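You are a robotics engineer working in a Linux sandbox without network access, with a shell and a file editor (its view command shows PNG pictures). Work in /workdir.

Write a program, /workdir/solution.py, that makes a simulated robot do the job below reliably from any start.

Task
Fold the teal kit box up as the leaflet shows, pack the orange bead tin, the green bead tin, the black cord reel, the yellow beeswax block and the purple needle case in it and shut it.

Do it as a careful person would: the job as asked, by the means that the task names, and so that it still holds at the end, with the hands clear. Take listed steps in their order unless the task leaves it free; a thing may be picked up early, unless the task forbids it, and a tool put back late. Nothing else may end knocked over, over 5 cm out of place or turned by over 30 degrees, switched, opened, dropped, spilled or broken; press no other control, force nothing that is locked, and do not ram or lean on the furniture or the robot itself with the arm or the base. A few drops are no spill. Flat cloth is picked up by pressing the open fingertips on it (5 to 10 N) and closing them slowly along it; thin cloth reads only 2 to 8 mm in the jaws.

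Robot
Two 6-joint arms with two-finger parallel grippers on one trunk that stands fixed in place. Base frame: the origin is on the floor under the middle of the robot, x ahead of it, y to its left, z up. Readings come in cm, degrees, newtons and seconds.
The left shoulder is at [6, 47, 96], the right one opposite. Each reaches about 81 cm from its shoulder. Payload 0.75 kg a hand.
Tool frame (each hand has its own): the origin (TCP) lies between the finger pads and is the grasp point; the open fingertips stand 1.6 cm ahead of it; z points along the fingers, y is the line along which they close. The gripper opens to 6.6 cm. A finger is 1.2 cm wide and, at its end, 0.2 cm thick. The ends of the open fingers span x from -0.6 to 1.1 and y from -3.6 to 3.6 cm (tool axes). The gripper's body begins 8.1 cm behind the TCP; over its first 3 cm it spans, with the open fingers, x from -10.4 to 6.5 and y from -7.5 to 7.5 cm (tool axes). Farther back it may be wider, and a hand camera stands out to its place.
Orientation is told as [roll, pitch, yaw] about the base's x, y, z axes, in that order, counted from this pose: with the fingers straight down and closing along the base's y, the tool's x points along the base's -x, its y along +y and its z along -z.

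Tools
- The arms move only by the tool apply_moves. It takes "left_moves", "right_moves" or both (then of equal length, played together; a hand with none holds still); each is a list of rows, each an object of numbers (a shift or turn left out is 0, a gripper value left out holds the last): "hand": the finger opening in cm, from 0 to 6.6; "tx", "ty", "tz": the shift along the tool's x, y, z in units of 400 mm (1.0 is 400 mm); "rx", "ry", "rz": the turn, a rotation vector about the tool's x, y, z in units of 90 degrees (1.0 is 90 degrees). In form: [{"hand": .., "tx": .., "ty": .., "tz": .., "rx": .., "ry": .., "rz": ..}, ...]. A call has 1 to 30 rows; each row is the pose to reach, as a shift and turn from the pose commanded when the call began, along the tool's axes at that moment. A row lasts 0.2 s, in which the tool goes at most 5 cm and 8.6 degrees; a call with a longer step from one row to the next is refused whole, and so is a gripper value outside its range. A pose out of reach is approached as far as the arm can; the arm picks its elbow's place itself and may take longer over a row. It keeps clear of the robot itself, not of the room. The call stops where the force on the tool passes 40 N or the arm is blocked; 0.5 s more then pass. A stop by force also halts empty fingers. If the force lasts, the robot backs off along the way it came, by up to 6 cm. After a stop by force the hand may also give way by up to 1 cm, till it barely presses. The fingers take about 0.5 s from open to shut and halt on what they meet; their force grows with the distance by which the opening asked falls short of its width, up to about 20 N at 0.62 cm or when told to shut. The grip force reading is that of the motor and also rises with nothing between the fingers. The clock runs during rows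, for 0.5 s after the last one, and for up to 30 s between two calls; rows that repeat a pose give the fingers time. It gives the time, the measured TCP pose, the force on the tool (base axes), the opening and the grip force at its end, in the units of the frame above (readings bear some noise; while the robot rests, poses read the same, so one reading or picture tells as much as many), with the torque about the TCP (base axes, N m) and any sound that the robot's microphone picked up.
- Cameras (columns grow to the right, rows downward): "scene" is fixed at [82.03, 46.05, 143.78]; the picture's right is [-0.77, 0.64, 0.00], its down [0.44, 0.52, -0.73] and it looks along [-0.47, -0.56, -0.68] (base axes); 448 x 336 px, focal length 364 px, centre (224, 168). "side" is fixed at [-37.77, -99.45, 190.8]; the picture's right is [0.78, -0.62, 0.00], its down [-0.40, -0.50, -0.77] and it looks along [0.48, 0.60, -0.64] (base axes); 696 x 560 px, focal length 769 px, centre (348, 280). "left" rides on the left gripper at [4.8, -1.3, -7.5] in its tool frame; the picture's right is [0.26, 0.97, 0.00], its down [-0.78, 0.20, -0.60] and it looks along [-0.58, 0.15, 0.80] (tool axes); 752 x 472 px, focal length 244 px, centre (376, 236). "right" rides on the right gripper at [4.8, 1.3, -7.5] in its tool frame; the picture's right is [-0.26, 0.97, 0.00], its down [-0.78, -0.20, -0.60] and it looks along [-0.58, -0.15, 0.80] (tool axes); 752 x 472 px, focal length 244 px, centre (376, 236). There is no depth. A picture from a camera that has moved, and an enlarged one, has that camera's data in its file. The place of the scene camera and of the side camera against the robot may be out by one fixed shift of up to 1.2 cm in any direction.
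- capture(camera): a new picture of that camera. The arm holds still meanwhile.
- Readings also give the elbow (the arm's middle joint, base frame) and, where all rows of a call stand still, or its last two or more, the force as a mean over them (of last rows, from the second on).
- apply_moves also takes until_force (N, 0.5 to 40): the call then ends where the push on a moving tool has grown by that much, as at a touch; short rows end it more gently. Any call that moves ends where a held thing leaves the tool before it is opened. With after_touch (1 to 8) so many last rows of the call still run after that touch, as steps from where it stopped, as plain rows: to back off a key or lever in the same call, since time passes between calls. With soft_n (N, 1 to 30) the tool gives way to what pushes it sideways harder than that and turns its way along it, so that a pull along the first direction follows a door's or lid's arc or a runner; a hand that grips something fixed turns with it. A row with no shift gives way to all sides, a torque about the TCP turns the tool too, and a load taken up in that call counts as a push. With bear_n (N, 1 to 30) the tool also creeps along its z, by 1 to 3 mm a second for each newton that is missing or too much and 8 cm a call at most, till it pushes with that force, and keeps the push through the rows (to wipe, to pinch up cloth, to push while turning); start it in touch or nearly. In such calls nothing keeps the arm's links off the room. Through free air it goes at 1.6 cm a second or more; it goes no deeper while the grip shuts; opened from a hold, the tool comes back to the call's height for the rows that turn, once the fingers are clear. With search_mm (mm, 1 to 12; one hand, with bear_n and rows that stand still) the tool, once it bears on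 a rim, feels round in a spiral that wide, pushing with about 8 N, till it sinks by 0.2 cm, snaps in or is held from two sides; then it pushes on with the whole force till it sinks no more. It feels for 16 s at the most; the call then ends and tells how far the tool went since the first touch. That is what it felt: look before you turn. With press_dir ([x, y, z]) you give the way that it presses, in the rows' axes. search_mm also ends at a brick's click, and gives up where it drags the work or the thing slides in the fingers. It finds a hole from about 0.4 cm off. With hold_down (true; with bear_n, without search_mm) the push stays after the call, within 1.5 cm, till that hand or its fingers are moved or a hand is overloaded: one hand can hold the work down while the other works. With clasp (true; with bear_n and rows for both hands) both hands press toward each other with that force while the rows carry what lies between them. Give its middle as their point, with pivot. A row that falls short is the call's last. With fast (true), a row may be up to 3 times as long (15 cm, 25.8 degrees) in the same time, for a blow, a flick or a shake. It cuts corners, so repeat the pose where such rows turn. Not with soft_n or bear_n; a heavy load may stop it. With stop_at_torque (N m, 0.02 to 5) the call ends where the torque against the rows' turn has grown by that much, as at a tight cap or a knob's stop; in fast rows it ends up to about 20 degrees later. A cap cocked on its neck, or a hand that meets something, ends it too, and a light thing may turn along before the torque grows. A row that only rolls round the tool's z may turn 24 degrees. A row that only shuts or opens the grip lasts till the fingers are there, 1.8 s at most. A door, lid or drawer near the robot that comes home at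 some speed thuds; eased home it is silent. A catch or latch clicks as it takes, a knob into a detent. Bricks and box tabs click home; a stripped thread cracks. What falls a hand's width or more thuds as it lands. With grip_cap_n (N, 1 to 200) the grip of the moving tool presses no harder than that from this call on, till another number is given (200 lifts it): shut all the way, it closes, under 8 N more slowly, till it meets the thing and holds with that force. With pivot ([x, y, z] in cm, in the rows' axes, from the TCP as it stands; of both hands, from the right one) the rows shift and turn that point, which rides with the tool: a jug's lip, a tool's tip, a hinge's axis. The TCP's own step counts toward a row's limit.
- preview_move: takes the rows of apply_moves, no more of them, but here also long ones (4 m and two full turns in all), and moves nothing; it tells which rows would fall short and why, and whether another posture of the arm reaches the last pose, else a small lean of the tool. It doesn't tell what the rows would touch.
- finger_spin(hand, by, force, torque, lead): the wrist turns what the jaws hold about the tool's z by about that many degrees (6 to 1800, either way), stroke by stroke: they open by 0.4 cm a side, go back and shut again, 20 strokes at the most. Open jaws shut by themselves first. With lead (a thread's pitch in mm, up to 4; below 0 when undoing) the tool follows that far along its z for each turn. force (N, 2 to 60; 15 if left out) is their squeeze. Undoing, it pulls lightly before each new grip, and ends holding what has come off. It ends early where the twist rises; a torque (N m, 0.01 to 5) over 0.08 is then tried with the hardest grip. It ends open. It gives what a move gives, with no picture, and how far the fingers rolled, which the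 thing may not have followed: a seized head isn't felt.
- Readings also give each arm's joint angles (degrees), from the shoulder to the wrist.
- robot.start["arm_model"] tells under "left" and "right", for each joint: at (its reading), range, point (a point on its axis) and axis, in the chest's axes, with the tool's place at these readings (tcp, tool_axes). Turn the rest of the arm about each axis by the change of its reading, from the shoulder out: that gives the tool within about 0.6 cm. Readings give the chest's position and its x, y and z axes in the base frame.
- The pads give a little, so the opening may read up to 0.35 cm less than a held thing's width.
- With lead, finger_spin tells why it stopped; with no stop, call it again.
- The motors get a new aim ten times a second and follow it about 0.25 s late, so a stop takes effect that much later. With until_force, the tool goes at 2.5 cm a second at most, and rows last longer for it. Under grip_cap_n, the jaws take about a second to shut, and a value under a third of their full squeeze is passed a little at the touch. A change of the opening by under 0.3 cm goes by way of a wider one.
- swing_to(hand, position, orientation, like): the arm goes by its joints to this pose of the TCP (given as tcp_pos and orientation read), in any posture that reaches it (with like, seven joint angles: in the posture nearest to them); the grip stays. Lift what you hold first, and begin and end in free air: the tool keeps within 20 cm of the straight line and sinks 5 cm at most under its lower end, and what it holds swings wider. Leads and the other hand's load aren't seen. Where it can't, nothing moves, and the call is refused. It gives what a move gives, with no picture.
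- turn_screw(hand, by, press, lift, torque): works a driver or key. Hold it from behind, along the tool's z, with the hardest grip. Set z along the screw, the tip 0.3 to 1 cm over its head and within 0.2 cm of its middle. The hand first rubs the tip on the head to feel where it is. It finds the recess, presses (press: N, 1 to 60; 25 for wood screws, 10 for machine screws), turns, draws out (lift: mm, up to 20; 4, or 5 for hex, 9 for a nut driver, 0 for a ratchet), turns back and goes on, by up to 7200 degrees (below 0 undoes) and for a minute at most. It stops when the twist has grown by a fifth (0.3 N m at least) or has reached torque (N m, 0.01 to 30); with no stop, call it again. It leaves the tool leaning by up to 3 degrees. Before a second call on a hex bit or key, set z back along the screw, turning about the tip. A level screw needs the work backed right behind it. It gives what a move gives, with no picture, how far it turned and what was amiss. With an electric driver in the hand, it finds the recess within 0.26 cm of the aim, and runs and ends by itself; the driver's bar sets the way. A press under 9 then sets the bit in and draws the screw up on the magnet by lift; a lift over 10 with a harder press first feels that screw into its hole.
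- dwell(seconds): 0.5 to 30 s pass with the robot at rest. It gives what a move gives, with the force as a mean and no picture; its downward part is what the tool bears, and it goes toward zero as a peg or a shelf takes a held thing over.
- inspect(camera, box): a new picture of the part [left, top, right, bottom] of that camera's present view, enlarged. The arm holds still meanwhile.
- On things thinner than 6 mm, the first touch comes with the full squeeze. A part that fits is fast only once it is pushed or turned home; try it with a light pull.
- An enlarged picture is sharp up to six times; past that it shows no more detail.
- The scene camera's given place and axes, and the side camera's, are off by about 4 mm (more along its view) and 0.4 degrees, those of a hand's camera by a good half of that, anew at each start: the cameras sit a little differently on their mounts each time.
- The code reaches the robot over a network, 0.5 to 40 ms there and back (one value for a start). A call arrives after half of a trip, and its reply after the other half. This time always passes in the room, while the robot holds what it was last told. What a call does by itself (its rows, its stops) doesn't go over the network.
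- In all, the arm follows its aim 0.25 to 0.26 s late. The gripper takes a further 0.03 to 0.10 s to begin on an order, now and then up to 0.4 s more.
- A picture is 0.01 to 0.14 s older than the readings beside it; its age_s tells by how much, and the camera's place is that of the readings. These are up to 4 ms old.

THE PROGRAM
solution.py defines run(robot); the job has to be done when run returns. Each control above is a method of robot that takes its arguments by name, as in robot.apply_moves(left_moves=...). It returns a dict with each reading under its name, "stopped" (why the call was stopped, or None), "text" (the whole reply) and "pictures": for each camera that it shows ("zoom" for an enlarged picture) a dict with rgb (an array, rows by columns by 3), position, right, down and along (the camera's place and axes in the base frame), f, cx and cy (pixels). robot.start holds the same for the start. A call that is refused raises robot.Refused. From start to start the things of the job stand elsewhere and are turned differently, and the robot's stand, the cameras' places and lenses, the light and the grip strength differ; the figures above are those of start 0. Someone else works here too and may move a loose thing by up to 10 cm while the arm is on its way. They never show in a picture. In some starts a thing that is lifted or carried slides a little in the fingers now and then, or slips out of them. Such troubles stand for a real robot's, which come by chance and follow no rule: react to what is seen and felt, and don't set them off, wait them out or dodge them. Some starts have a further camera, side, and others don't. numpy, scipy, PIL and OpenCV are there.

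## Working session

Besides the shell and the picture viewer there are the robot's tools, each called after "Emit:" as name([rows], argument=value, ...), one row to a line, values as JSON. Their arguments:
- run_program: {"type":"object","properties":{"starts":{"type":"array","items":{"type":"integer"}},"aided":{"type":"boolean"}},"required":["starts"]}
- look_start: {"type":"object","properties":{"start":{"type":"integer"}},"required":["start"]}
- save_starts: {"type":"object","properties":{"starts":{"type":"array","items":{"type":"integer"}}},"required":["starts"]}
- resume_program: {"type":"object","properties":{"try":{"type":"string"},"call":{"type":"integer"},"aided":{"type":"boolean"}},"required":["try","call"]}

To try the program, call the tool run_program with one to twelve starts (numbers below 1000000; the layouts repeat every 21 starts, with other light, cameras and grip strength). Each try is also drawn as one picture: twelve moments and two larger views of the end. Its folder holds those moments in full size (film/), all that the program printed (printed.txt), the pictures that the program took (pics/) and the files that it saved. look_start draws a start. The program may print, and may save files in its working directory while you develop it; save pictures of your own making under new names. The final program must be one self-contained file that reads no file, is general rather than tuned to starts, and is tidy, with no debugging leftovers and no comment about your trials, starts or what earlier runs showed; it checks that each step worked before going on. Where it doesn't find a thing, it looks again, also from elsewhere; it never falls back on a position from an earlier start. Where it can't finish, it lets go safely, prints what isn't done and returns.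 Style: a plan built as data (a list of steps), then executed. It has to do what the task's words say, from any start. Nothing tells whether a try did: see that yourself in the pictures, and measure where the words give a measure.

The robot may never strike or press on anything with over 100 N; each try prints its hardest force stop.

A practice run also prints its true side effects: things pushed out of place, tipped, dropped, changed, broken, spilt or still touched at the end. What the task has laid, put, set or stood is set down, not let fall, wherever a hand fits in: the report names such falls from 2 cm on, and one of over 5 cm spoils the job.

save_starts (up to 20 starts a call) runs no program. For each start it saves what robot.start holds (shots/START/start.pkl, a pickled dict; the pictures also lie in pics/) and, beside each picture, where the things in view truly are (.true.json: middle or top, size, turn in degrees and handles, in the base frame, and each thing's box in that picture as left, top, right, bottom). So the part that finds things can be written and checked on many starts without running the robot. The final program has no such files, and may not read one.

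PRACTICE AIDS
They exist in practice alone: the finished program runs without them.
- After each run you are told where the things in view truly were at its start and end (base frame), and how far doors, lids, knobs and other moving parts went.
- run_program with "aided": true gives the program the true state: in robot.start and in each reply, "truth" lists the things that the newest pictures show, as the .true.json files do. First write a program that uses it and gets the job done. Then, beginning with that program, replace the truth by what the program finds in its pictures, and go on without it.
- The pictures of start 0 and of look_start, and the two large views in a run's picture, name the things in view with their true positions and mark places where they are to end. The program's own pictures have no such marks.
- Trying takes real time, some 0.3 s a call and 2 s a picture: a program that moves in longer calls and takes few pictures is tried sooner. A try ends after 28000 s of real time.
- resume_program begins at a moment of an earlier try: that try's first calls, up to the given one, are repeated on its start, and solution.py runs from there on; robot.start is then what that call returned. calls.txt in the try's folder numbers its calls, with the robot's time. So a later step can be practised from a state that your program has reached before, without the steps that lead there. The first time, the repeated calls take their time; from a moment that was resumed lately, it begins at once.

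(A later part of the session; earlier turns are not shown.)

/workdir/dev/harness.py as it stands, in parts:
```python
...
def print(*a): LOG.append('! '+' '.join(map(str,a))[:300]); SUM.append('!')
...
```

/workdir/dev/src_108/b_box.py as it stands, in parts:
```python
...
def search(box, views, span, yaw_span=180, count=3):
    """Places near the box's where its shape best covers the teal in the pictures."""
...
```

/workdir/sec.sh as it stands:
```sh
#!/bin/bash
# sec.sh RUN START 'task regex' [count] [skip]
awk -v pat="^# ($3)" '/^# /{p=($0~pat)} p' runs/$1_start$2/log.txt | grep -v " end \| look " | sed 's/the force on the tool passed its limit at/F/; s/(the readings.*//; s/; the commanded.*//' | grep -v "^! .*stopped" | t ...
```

View /workdir/pics/m.png

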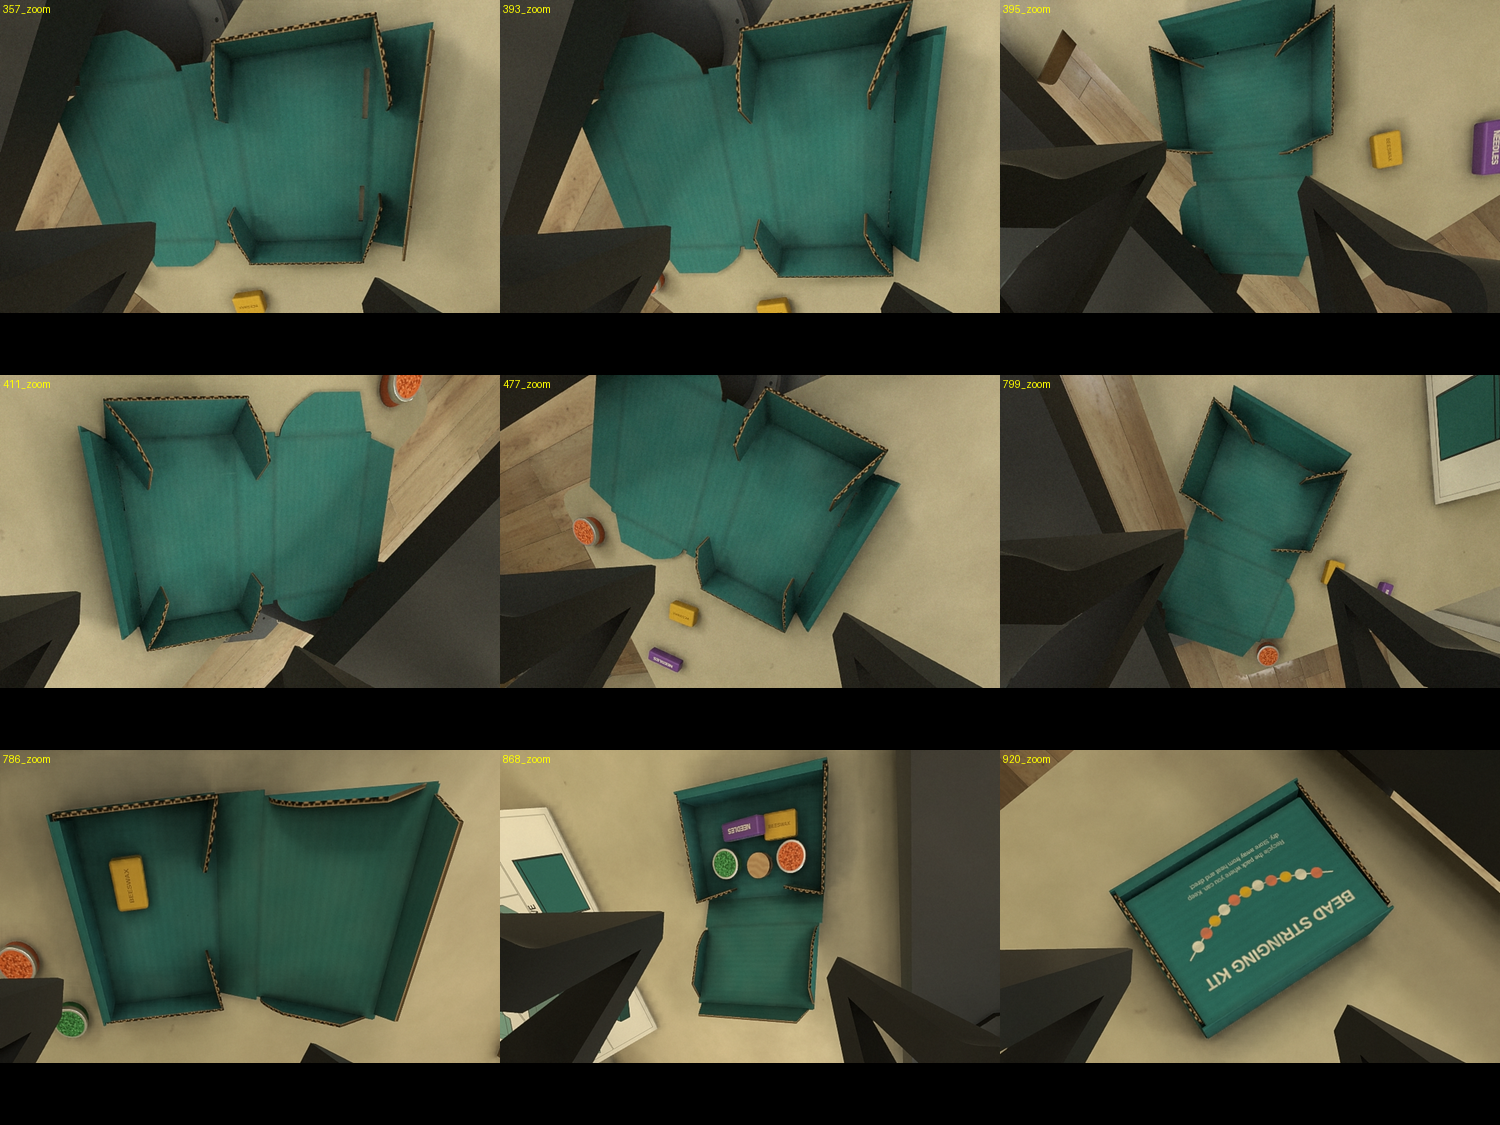

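```bash
cd /workdir && python3 - <<'E'
import glob,re
rows=[]
for f in sorted(glob.glob('runs/09[4-9]*/log.txt')+glob.glob('runs/10*/log.txt')):
    L=open(f).read().split('\n'); H=[i for i,l in enumerate(L) if l.startswith('# ')]+[len(L)]
    S=[(a,b) for a,b in zip(H,H[1:]) if L[a].startswith('# inner wall')]
    if not S: continue
    a,b=S[0]; sec=L[a:b]
    up=[l for l in sec if ' upright ' in l]; hold=[l for l in sec if ' hold ' in l]
    rolls=[l for l in sec if ' roll ' in l]
    if not up: continue
    pose=re.search(r'@\S+',up[0]).group()
    last=re.search(r'@\S+',(rolls or up)[-1]).group()
    st=int(f.split('start')[1].split('/')[0])
    rows.append((len(S),f[5:-8],st%21,pose,last,len(rolls),re.search(r'FW\S+ WT\S+ IW\S+',up[0]).group() if 'IW' in up[0] else '',re.search(r'FW\S+ WT\S+ IW\S+',rolls[0]).group() if rolls and 'IW' in rolls[0] else '',[l[:70] for l in sec if l.startswith('! B') or l.startswith('! t')][:1]))
print(len(rows),sum(r[0]>1 for r in rows))
for r in rows:
    if r[0]>1: print(*r)
print()
for r in rows[-30:]:
    if r[0]==1: print(*r)
E
./sec.sh 107 75 'inner wall' 70 | cut -c1-170
```

```text
82 12
4 094_start6 6 @33.0,-0.6,180 @33.0,-0.6,179 5 FW88 WT56 IW0 FW91 WT66 IW3 []
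2 095_start11 11 @42.7,3.6,-170 @42.7,3.8,-171 8 FW84 WT59 IW1 FW85 WT75 IW3 []
2 095_start34 13 @35.6,12.8,-180 @35.7,12.8,-180 4 FW91 WT56 IW0 FW92 WT59 IW5 []
7 095_start40 19 @38.1,17.0,141 @38.3,17.5,142 14 FW91 WT10 IW65 FW89 WT11 IW77 []
2 098_start25 4 @34.0,5.7,-180 @34.0,5.8,-180 8 FW93 WT54 IW0 FW88 WT70 IW3 []
7 098_start33 12 @35.8,3.9,179 @35.8,4.0,179 9 FW88 WT10 IW60 FW87 WT14 IW75 []
2 100_start27 6 @34.1,3.9,180 @34.1,3.9,179 7 FW92 WT57 IW0 FW92 WT62 IW5 []
2 101_start35 14 @37.2,14.4,139 @37.2,14.4,139 7 FW93 WT56 IW-0 FW93 WT59 IW6 []
2 101_start46 4 @34.0,5.4,180 @34.2,5.7,179 7 FW93 WT54 IW0 FW89 WT68 IW3 []
2 101_start48 6 @32.8,1.4,179 @32.9,1.4,179 4 FW93 WT55 IW0 FW93 WT63 IW3 []
3 104_start48 6 @33.8,3.5,179 @33.8,3.5,179 5 FW94 WT56 IW0 FW90 WT69 IW2 []
5 107_start75 12 @35.6,3.8,179 @35.7,3.8,179 7 FW94 WT53 IW-0 FW90 WT70 IW2 ["! Broke off work on the inner wall: the inner wall doesn't come over."]

1 104_start53 11 @43.1,4.1,-170 @43.2,4.6,-171 9 FW91 WT56 IW-0 FW87 WT73 IW3 []
1 104_start54 12 @35.9,4.3,179 @35.9,4.3,179 8 FW86 WT61 IW0 FW86 WT75 IW3 []
1 104_start55 13 @45.1,6.7,180 @45.5,6.9,179 7 FW90 WT56 IW0 FW88 WT68 IW6 []
1 104_start56 14 @41.5,9.7,-170 @41.6,9.8,-171 7 FW92 WT53 IW1 FW90 WT70 IW3 []
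1 104_start57 15 @40.9,13.9,140 @41.2,14.4,140 7 FW92 WT56 IW0 FW91 WT71 IW3 []
1 104_start58 16 @38.8,16.2,140 @39.0,16.6,140 5 FW93 WT57 IW0 FW90 WT74 IW3 []
1 104_start59 17 @38.3,16.2,140 @38.5,16.7,140 5 FW93 WT52 IW0 FW92 WT66 IW4 []
1 104_start60 18 @38.1,16.3,140 @37.5,16.1,141 6 FW93 WT56 IW-0 FW92 WT68 IW4 []
1 105_start61 19 @38.1,16.7,141 @38.3,17.3,142 4 FW93 WT56 IW0 FW91 WT72 IW3 []
1 105_start63 0 @32.9,10.7,179 @32.9,11.0,178 7 FW90 WT58 IW-1 FW88 WT73 IW4 []
1 105_start64 1 @41.2,14.4,140 @41.4,14.8,140 6 FW92 WT57 IW0 FW92 WT70 IW4 []
1 105_start65 2 @37.6,19.2,141 @37.8,19.6,142 4 FW93 WT55 IW-0 FW92 WT69 IW4 []
1 105_start66 3 @38.1,12.3,140 @38.3,12.7,141 5 FW91 WT57 IW1 FW92 WT70 IW3 []
1 105_start67 4 @33.7,5.5,180 @33.7,5.5,180 7 FW93 WT57 IW1 FW88 WT70 IW2 []
1 105_start68 5 @34.6,14.1,151 @34.9,14.7,150 4 FW93 WT56 IW-0 FW92 WT69 IW4 []
1 105_start69 6 @40.4,14.1,140 @40.6,14.8,139 5 FW93 WT55 IW0 FW91 WT70 IW4 []
1 105_start70 7 @39.6,15.7,139 @39.6,15.8,139 8 FW93 WT56 IW1 FW92 WT71 IW3 []
1 105_start71 8 @37.2,13.9,140 @37.4,14.4,141 5 FW92 WT59 IW0 FW90 WT73 IW3 []
1 107_start20 20 @36.7,18.5,151 @36.7,18.4,151 4 FW93 WT57 IW-0 FW92 WT68 IW3 []
1 107_start80 17 @40.2,16.1,140 @40.4,16.6,140 4 FW93 WT59 IW-1 FW92 WT70 IW4 []
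1 107_start82 19 @37.5,17.4,141 @37.7,17.9,142 6 FW93 WT56 IW0 FW91 WT70 IW4 []
1 107_start84 0 @36.0,12.4,179 @36.4,12.5,178 6 FW94 WT56 IW-0 FW92 WT67 IW2 []
1 107_start85 1 @40.8,14.1,141 @40.6,14.3,141 5 FW94 WT57 IW-1 FW92 WT70 IW3 []
1 107_start86 2 @37.3,19.0,142 @37.3,19.0,142 6 FW93 WT56 IW-0 FW92 WT70 IW4 []
1 107_start87 3 @39.8,14.6,141 @40.1,15.2,142 4 FW93 WT59 IW-0 FW91 WT72 IW4 []
1 107_start88 4 @33.7,5.8,-180 @33.7,5.9,180 7 FW92 WT55 IW0 FW89 WT69 IW2 []
1 107_start89 5 @40.9,14.7,141 @41.1,15.1,142 4 FW93 WT55 IW0 FW92 WT69 IW5 []
1 107_start90 6 @34.0,3.9,180 @34.0,4.0,180 9 FW90 WT56 IW0 FW89 WT69 IW3 []
1 107_start91 7 @39.2,15.9,140 @39.5,16.5,140 5 FW92 WT60 IW-0 FW91 WT75 IW2 []
# inner wall call 355 t=632
  359 hold [-0.22,-0.09,-0.29] 24.50 w3.48 g0 F24/1 | FW33 WT62 IW-0 @35.6,3.8,179 t0
  362 upright [[-3.95,8.81],[0.09,3.6]] w6.60 g0 F-3/24 | FW94 WT53 IW-0 @35.6,3.8,179 t0
  364 closer [[-2.84,7.04],[0.14,3.21]] w4.86 g0 F6/25 | FW94 WT53 IW-0 @35.7,3.8,179 t0
  365 roll 160.22 3 [[-3.31,5.78],[0.37,3.1]] w4.55 g0 F-3/25 | FW90 WT70 IW2 @35.7,3.8,179 t0
  366 roll 170.19 3 [[-3.46,5.27],[0.51,2.81]] w4.68 g3 F10/24 | FW91 WT70 IW10 @35.7,3.8,179 t0
  367 roll 174.74 6 [[-3.59,5.04],[0.52,2.79]] w4.68 g3 F13/23 | FW92 WT69 IW15 @35.7,3.8,179 t0
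  368 roll 179.40 9 [[-3.57,4.78],[0.61,2.6]] w4.71 g3 F17/22 | FW92 WT65 IW24 @35.7,3.8,179 t0
  369 roll 182.26 12 [[-3.59,4.63],[0.63,2.53]] w4.71 g3 F22/22 | FW92 WT64 IW28 @35.7,3.8,179 t0
  370 roll 184.33 15 [[-3.52,4.52],[0.37,2.63]] w4.32 g4 F26/23 | FW92 WT63 IW31 @35.7,3.8,179 t0
  371 roll 188.31 18 [[-3.47,4.31],[0.46,2.47]] w4.34 g5 F27/23 | FW92 WT57 IW42 @35.7,3.8,179 t0
! Broke off work on the inner wall: the inner wall doesn't come over.
! Worked on the inner wall; front wall at 46 degrees; wall top at 83 degrees; inner wall at 5 degrees; left side at 71 degrees; right side at 74 degrees; left front ear a
= est FW46 WT83 IW5 LS71 LF95 LB66 RS74 RF95 RB66 @34.9,5.5,-179
= tru FW50 WT66 IW19 LS72 LF78 LB58 RS74 RF75 RB61 @35.1,5.5,-179 t0
# inner wall call 380 t=667
  388 hold [-0.38,-0.38,-0.27] 23.20 w3.51 g0 F23/1 | FW50 WT66 IW19 @35.1,5.6,-179 t0
  391 upright [[-3.87,8.52],[0.23,3.34]] w6.60 g0 F-5/24 | FW94 WT50 IW17 @35.2,5.6,-179 t0
  392 closer [[-2.94,7.23],[0.06,3.34]] w4.91 g0 F8/22 | FW97 WT52 IW16 @35.2,5.6,-179 t0
  393 roll 161.41 3 [[-3.3,5.71],[0.36,3.06]] w4.52 g0 F-3/23 | FW93 WT55 IW18 @35.2,5.6,-179 t0
  394 roll 180.39 3 [[-3.05,4.73],[0.88,2.38]] w4.58 g1 F7/23 | FW88 WT67 IW27 @35.2,5.6,-179 t0
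  395 roll 188.94 3 [[-3.29,4.3],[0.56,2.42]] w4.29 g2 F13/22 | FW91 WT62 IW37 @35.2,5.6,-179 t0
  396 roll 192.41 6 [[-3.27,4.13],[0.6,2.48]] w4.21 g1 F17/22 | FW91 WT61 IW42 @35.2,5.6,-179 t0
  STOP stopped in row 2 (left hand): the held thing left the tool
  STOP stopped in row 1 (left hand): the held thing left the tool
  402 roll 222.97 6 [[-2.73,2.63],[0.86,1.32]] w3.82 g0 F0/27 | FW87 WT88 IW40 @35.3,5.8,-180 t0
  STOP stopped in row 3 (left hand): the held thing left the tool
  STOP stopped in row 2 (left hand): the held thing left the tool
  STOP stopped in row 1 (left hand): the held thing left the tool
  STOP stopped in row 1 (left hand): the held thing left the tool
  STOP stopped in row 2 (left hand): the held thing left the tool
  414 roll 246.25 6 [[-1.84,1.6],[0.65,1.02]] w2.55 g5 F4/13 | FW88 WT97 IW55 @35.5,5.7,180 t0
  STOP stopped in row 3 (left hand): the held thing left the tool
  STOP stopped in row 1 (left hand): the held thing left the tool
  421 narrow [[-2.04,0.59],[0.42,0.4]] w2.47 g9 F13/14 | FW88 WT97 IW61 @35.6,5.5,179 t0
  422 squeeze [[-1.96,0.4],[0.46,0.4]] w2.42 g20 F5/14 | FW88 WT96 IW62 @35.6,5.5,179 t0
  423 lift [[-1.78,0.79],[0.28,0.09]] w2.18 g20 F9/13 | FW88 WT90 IW71 @35.6,5.5,179 t0
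  424 rock [[-1.78,0.3],[0.46,0.3]] w2.24 g22 F5/13 | FW88 WT90 IW72 @35.6,5.5,179 t0
  425 lift [[-1.32,0.62],[0.28,0.08]] w1.69 g22 F10/13 | FW89 WT75 IW94 @35.7,5.5,179 t0
  426 rock [[-1.17,0.3],[0.44,0.3]] w1.61 g22 F8/14 | FW89 WT75 IW95 @35.7,5.5,179 t0
  427 lift [[-1.31,0.63],[0.32,0.07]] w1.72 g21 F6/13 | FW89 WT69 IW101 @35.7,5.5,179 t0
  428 rock [[-1.04,0.28],[0.47,0.28]] w1.51 g17 F7/13 | FW89 WT73 IW99 @35.6,5.5,179 t0
  429 lift [[-1.27,0.66],[0.36,0.1]] w1.72 g22 F10/13 | FW89 WT70 IW100 @35.6,5.6,179 t0
  430 rock [[-1.0,0.3],[0.51,0.3]] w1.51 g21 F7/13 | FW89 WT73 IW98 @35.6,5.5,179 t0
  431 lift [[-1.25,0.64],[0.38,0.08]] w1.72 g21 F8/12 | FW89 WT69 IW101 @35.6,5.6,179 t0
  432 rock [[-0.98,0.28],[0.55,0.28]] w1.53 g17 F8/12 | FW89 WT73 IW98 @35.6,5.6,179 t0
  433 lift [[-1.2,0.67],[0.44,0.1]] w1.74 g22 F9/13 | FW89 WT69 IW100 @35.6,5.6,179 t0
  434 rock [[-0.94,0.29],[0.59,0.29]] w1.53 g17 F6/13 | FW89 WT73 IW98 @35.6,5.6,179 t0
  435 lift [[-1.17,0.64],[0.48,0.07]] w1.74 g22 F9/11 | FW89 WT69 IW101 @35.6,5.7,179 t0
  436 rock [[-0.91,0.28],[0.6,0.28]] w1.51 g22 F8/12 | FW89 WT73 IW98 @35.6,5.7,179 t0
  437 lift [[-1.14,0.63],[0.49,0.07]] w1.72 g21 F7/12 | FW89 WT69 IW101 @35.6,5.7,179 t0
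  438 rock [[-0.89,0.3],[0.64,0.3]] w1.53 g17 F7/11 | FW89 WT73 IW99 @35.6,5.7,179 t0
  439 lift [[-1.11,0.63],[0.52,0.07]] w1.72 g23 F9/11 | FW89 WT69 IW100 @35.5,5.7,179 t0
  440 rock [[-0.85,0.29],[0.66,0.29]] w1.51 g20 F7/12 | FW89 WT73 IW99 @35.5,5.7,179 t0
  441 lift [[-1.1,0.68],[0.54,0.11]] w1.74 g20 F7/12 | FW89 WT69 IW101 @35.5,5.8,179 t0
  442 rock [[-0.84,0.29],[0.67,0.29]] w1.51 g16 F10/12 | FW89 WT73 IW98 @35.5,5.7,179 t0
  443 lift [[-1.05,0.64],[0.59,0.07]] w1.74 g20 F11/12 | FW89 WT70 IW100 @35.5,5.8,179 t0
  444 rock [[-0.83,0.29],[0.73,0.3]] w1.56 g17 F7/12 | FW89 WT73 IW98 @35.5,5.8,179 t0
  445 lift [[-1.02,0.64],[0.61,0.08]] w1.72 g22 F10/11 | FW89 WT69 IW101 @35.5,5.8,179 t0
  446 rock [[-0.79,0.28],[0.72,0.28]] w1.51 g22 F8/12 | FW89 WT73 IW99 @35.5,5.8,179 t0
! Worked on the inner wall; front wall at 56 degrees; wall top at 71 degrees; inner wall at 42 degrees; left side at 86 degrees; right side at 86 degrees; left front ear 
= est FW56 WT71 IW42 LID1 FL-3 LS86 LF107 LB58 RS86 RF104 RB60 @35.2,5.9,180
= tru FW55 WT60 IW56 LS86 LF85 LB58 RS86 RF85 RB61 @35.4,5.6,179 t0
# inner wall call 456 t=798
  464 hold [-0.17,-0.23,-0.28] 22.90 w3.46 g0 F23/1 | FW55 WT60 IW56 @35.4,5.7,179 t0
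  466 upright [[-3.88,8.55],[0.23,3.38]] w6.60 g0 F-5/22 | FW89 WT56 IW54 @35.4,5.7,179 t0
  467 closer [[-2.91,7.08],[0.12,3.18]] w4.94 g0 F4/24 | FW91 WT56 IW54 @35.5,5.7,179 t0
  468 roll 170.37 3 [[-3.23,5.22],[0.51,2.55]] w4.60 g1 F-6/23 | FW83 WT56 IW53 @35.5,5.7,179 t0
  469 roll 194.77 3 [[-3.19,4.03],[0.89,1.89]] w4.60 g1 F5/23 | FW79 WT54 IW63 @35.5,5.7,179 t0
  470 roll 223.11 3 [[-2.65,2.69],[0.87,1.41]] w3.74 g1 F3/23 | FW84 WT65 IW72 @35.5,5.7,179 t0
```

```bash
cd /workdir && cmp solution.py dev/solution_108.py && cmp solution.py runs/108_start92/solution.py && echo "same as tried"; grep -n -i -E "open\(|pickle|truth|\.note|debug|trial|start [0-9]|earlier run|imwrite" solution.py; sed -n 1,30p solution.py; tail -14 solution.py; grep -c "Broke off.*isn't in the hand" runs/108_start*/printed.txt
```

```text
same as tried
673:    trials = [box.folded(dict(zip(names, angles)))
675:    trials.sort(key=lambda trial: -merit(trial, views, 0.15 + 0.15 * len(names), chosen))
676:    fits = [refine(trial, views, trial.state, doubt, (0.6, 0.3, 0.2))[0] for trial in trials[:len(names) + 1]]
"""Folds a flat mailer box, packs five things in it and shuts it.

The left hand folds; the right hand steadies the box and fetches far things. A model of the
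box (its place and the angle of every crease) is fitted to the hand cameras' pictures after
each step, and a step is repeated until the model shows that it is done.
Lengths are in cm, angles in degrees (joint angles in radians), forces in newtons.
"""
import re
from itertools import cycle
from typing import NamedTuple

import cv2
import numpy as np
from scipy import ndimage, sparse
from scipy.sparse import csgraph
from scipy.spatial import KDTree
from scipy.spatial.transform import Rotation

# ---------------------------------------------------------------- geometry

TABLE = 74.0
CARD = 0.28
X, Y, UP = np.eye(3)
ZERO = np.zeros(3)
norm = np.linalg.norm


class Trouble(Exception):
    """A step can't be carried out as things stand."""

LOOSE_CAMERA = np.array([2, 2, 2, 0.06, 0.06, 0.06])
SEEN_WELL = [name for name in NAMES if name not in ('wall top', 'inner wall', 'flap')]


def run(robot):
    job, plan = Job(robot), make_plan()
    try:
        job.survey()
        while plan:
            job.carry_out(plan[0][1], [task for _, tasks in plan[1:] for task in tasks])
            plan.pop(0)
    except Exception as trouble:  # whatever it is, the hands have to let go
        print(f'Stopped, because {trouble}. Not done: ' + '; '.join(text for text, _ in plan) + '.')
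        job.let_go()
runs/108_start100/printed.txt:0
runs/108_start101/printed.txt:0
runs/108_start102/printed.txt:1
runs/108_start103/printed.txt:0
runs/108_start92/printed.txt:0
runs/108_start93/printed.txt:1
runs/108_start94/printed.txt:1
runs/108_start95/printed.txt:0
runs/108_start96/printed.txt:0
runs/108_start97/printed.txt:1
runs/108_start98/printed.txt:0
runs/108_start99/printed.txt:0
```

View /workdir/runs/108_start102/film.png

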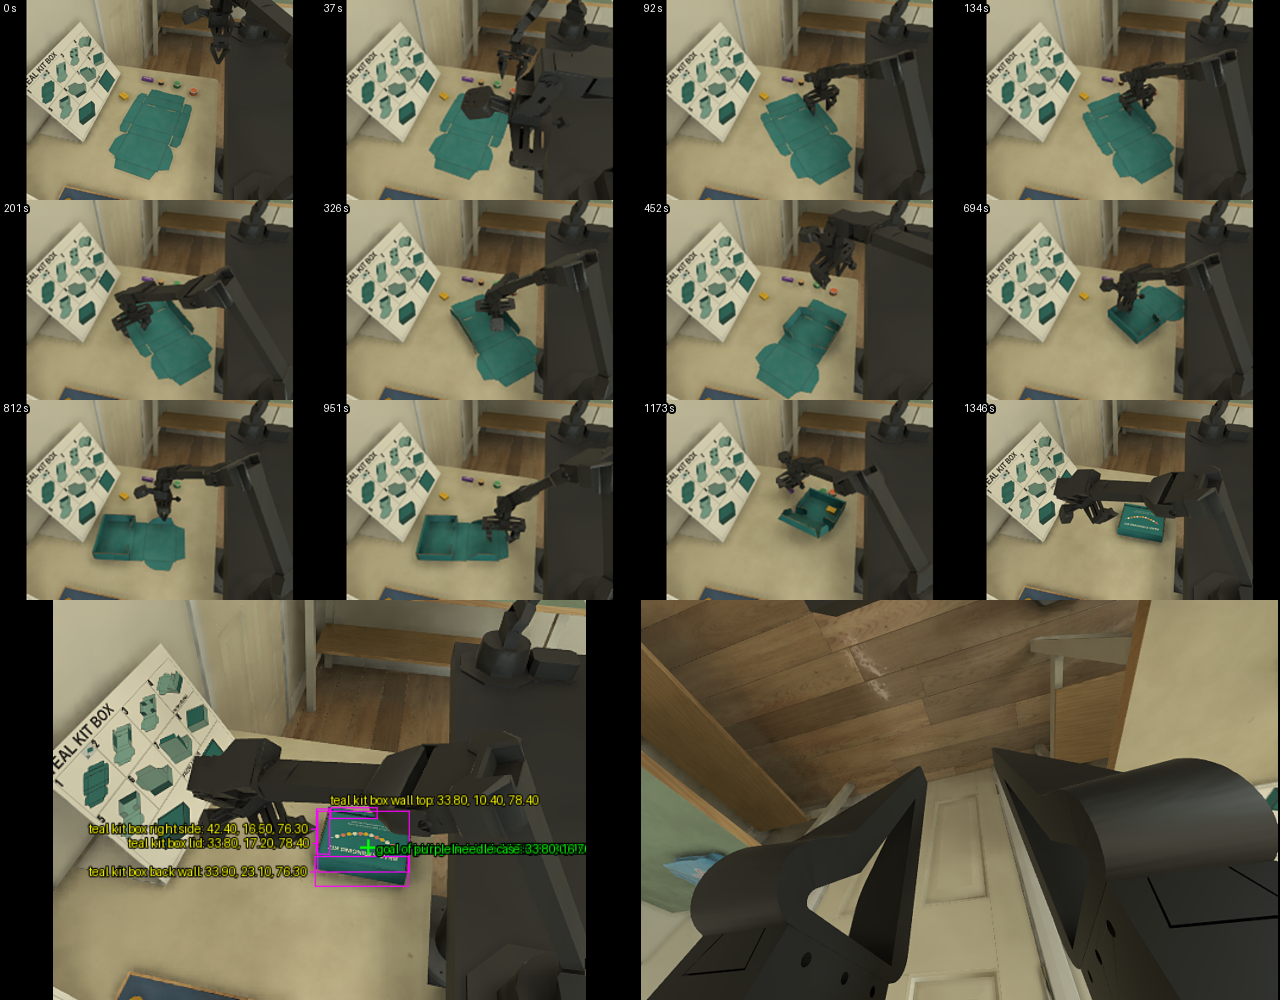

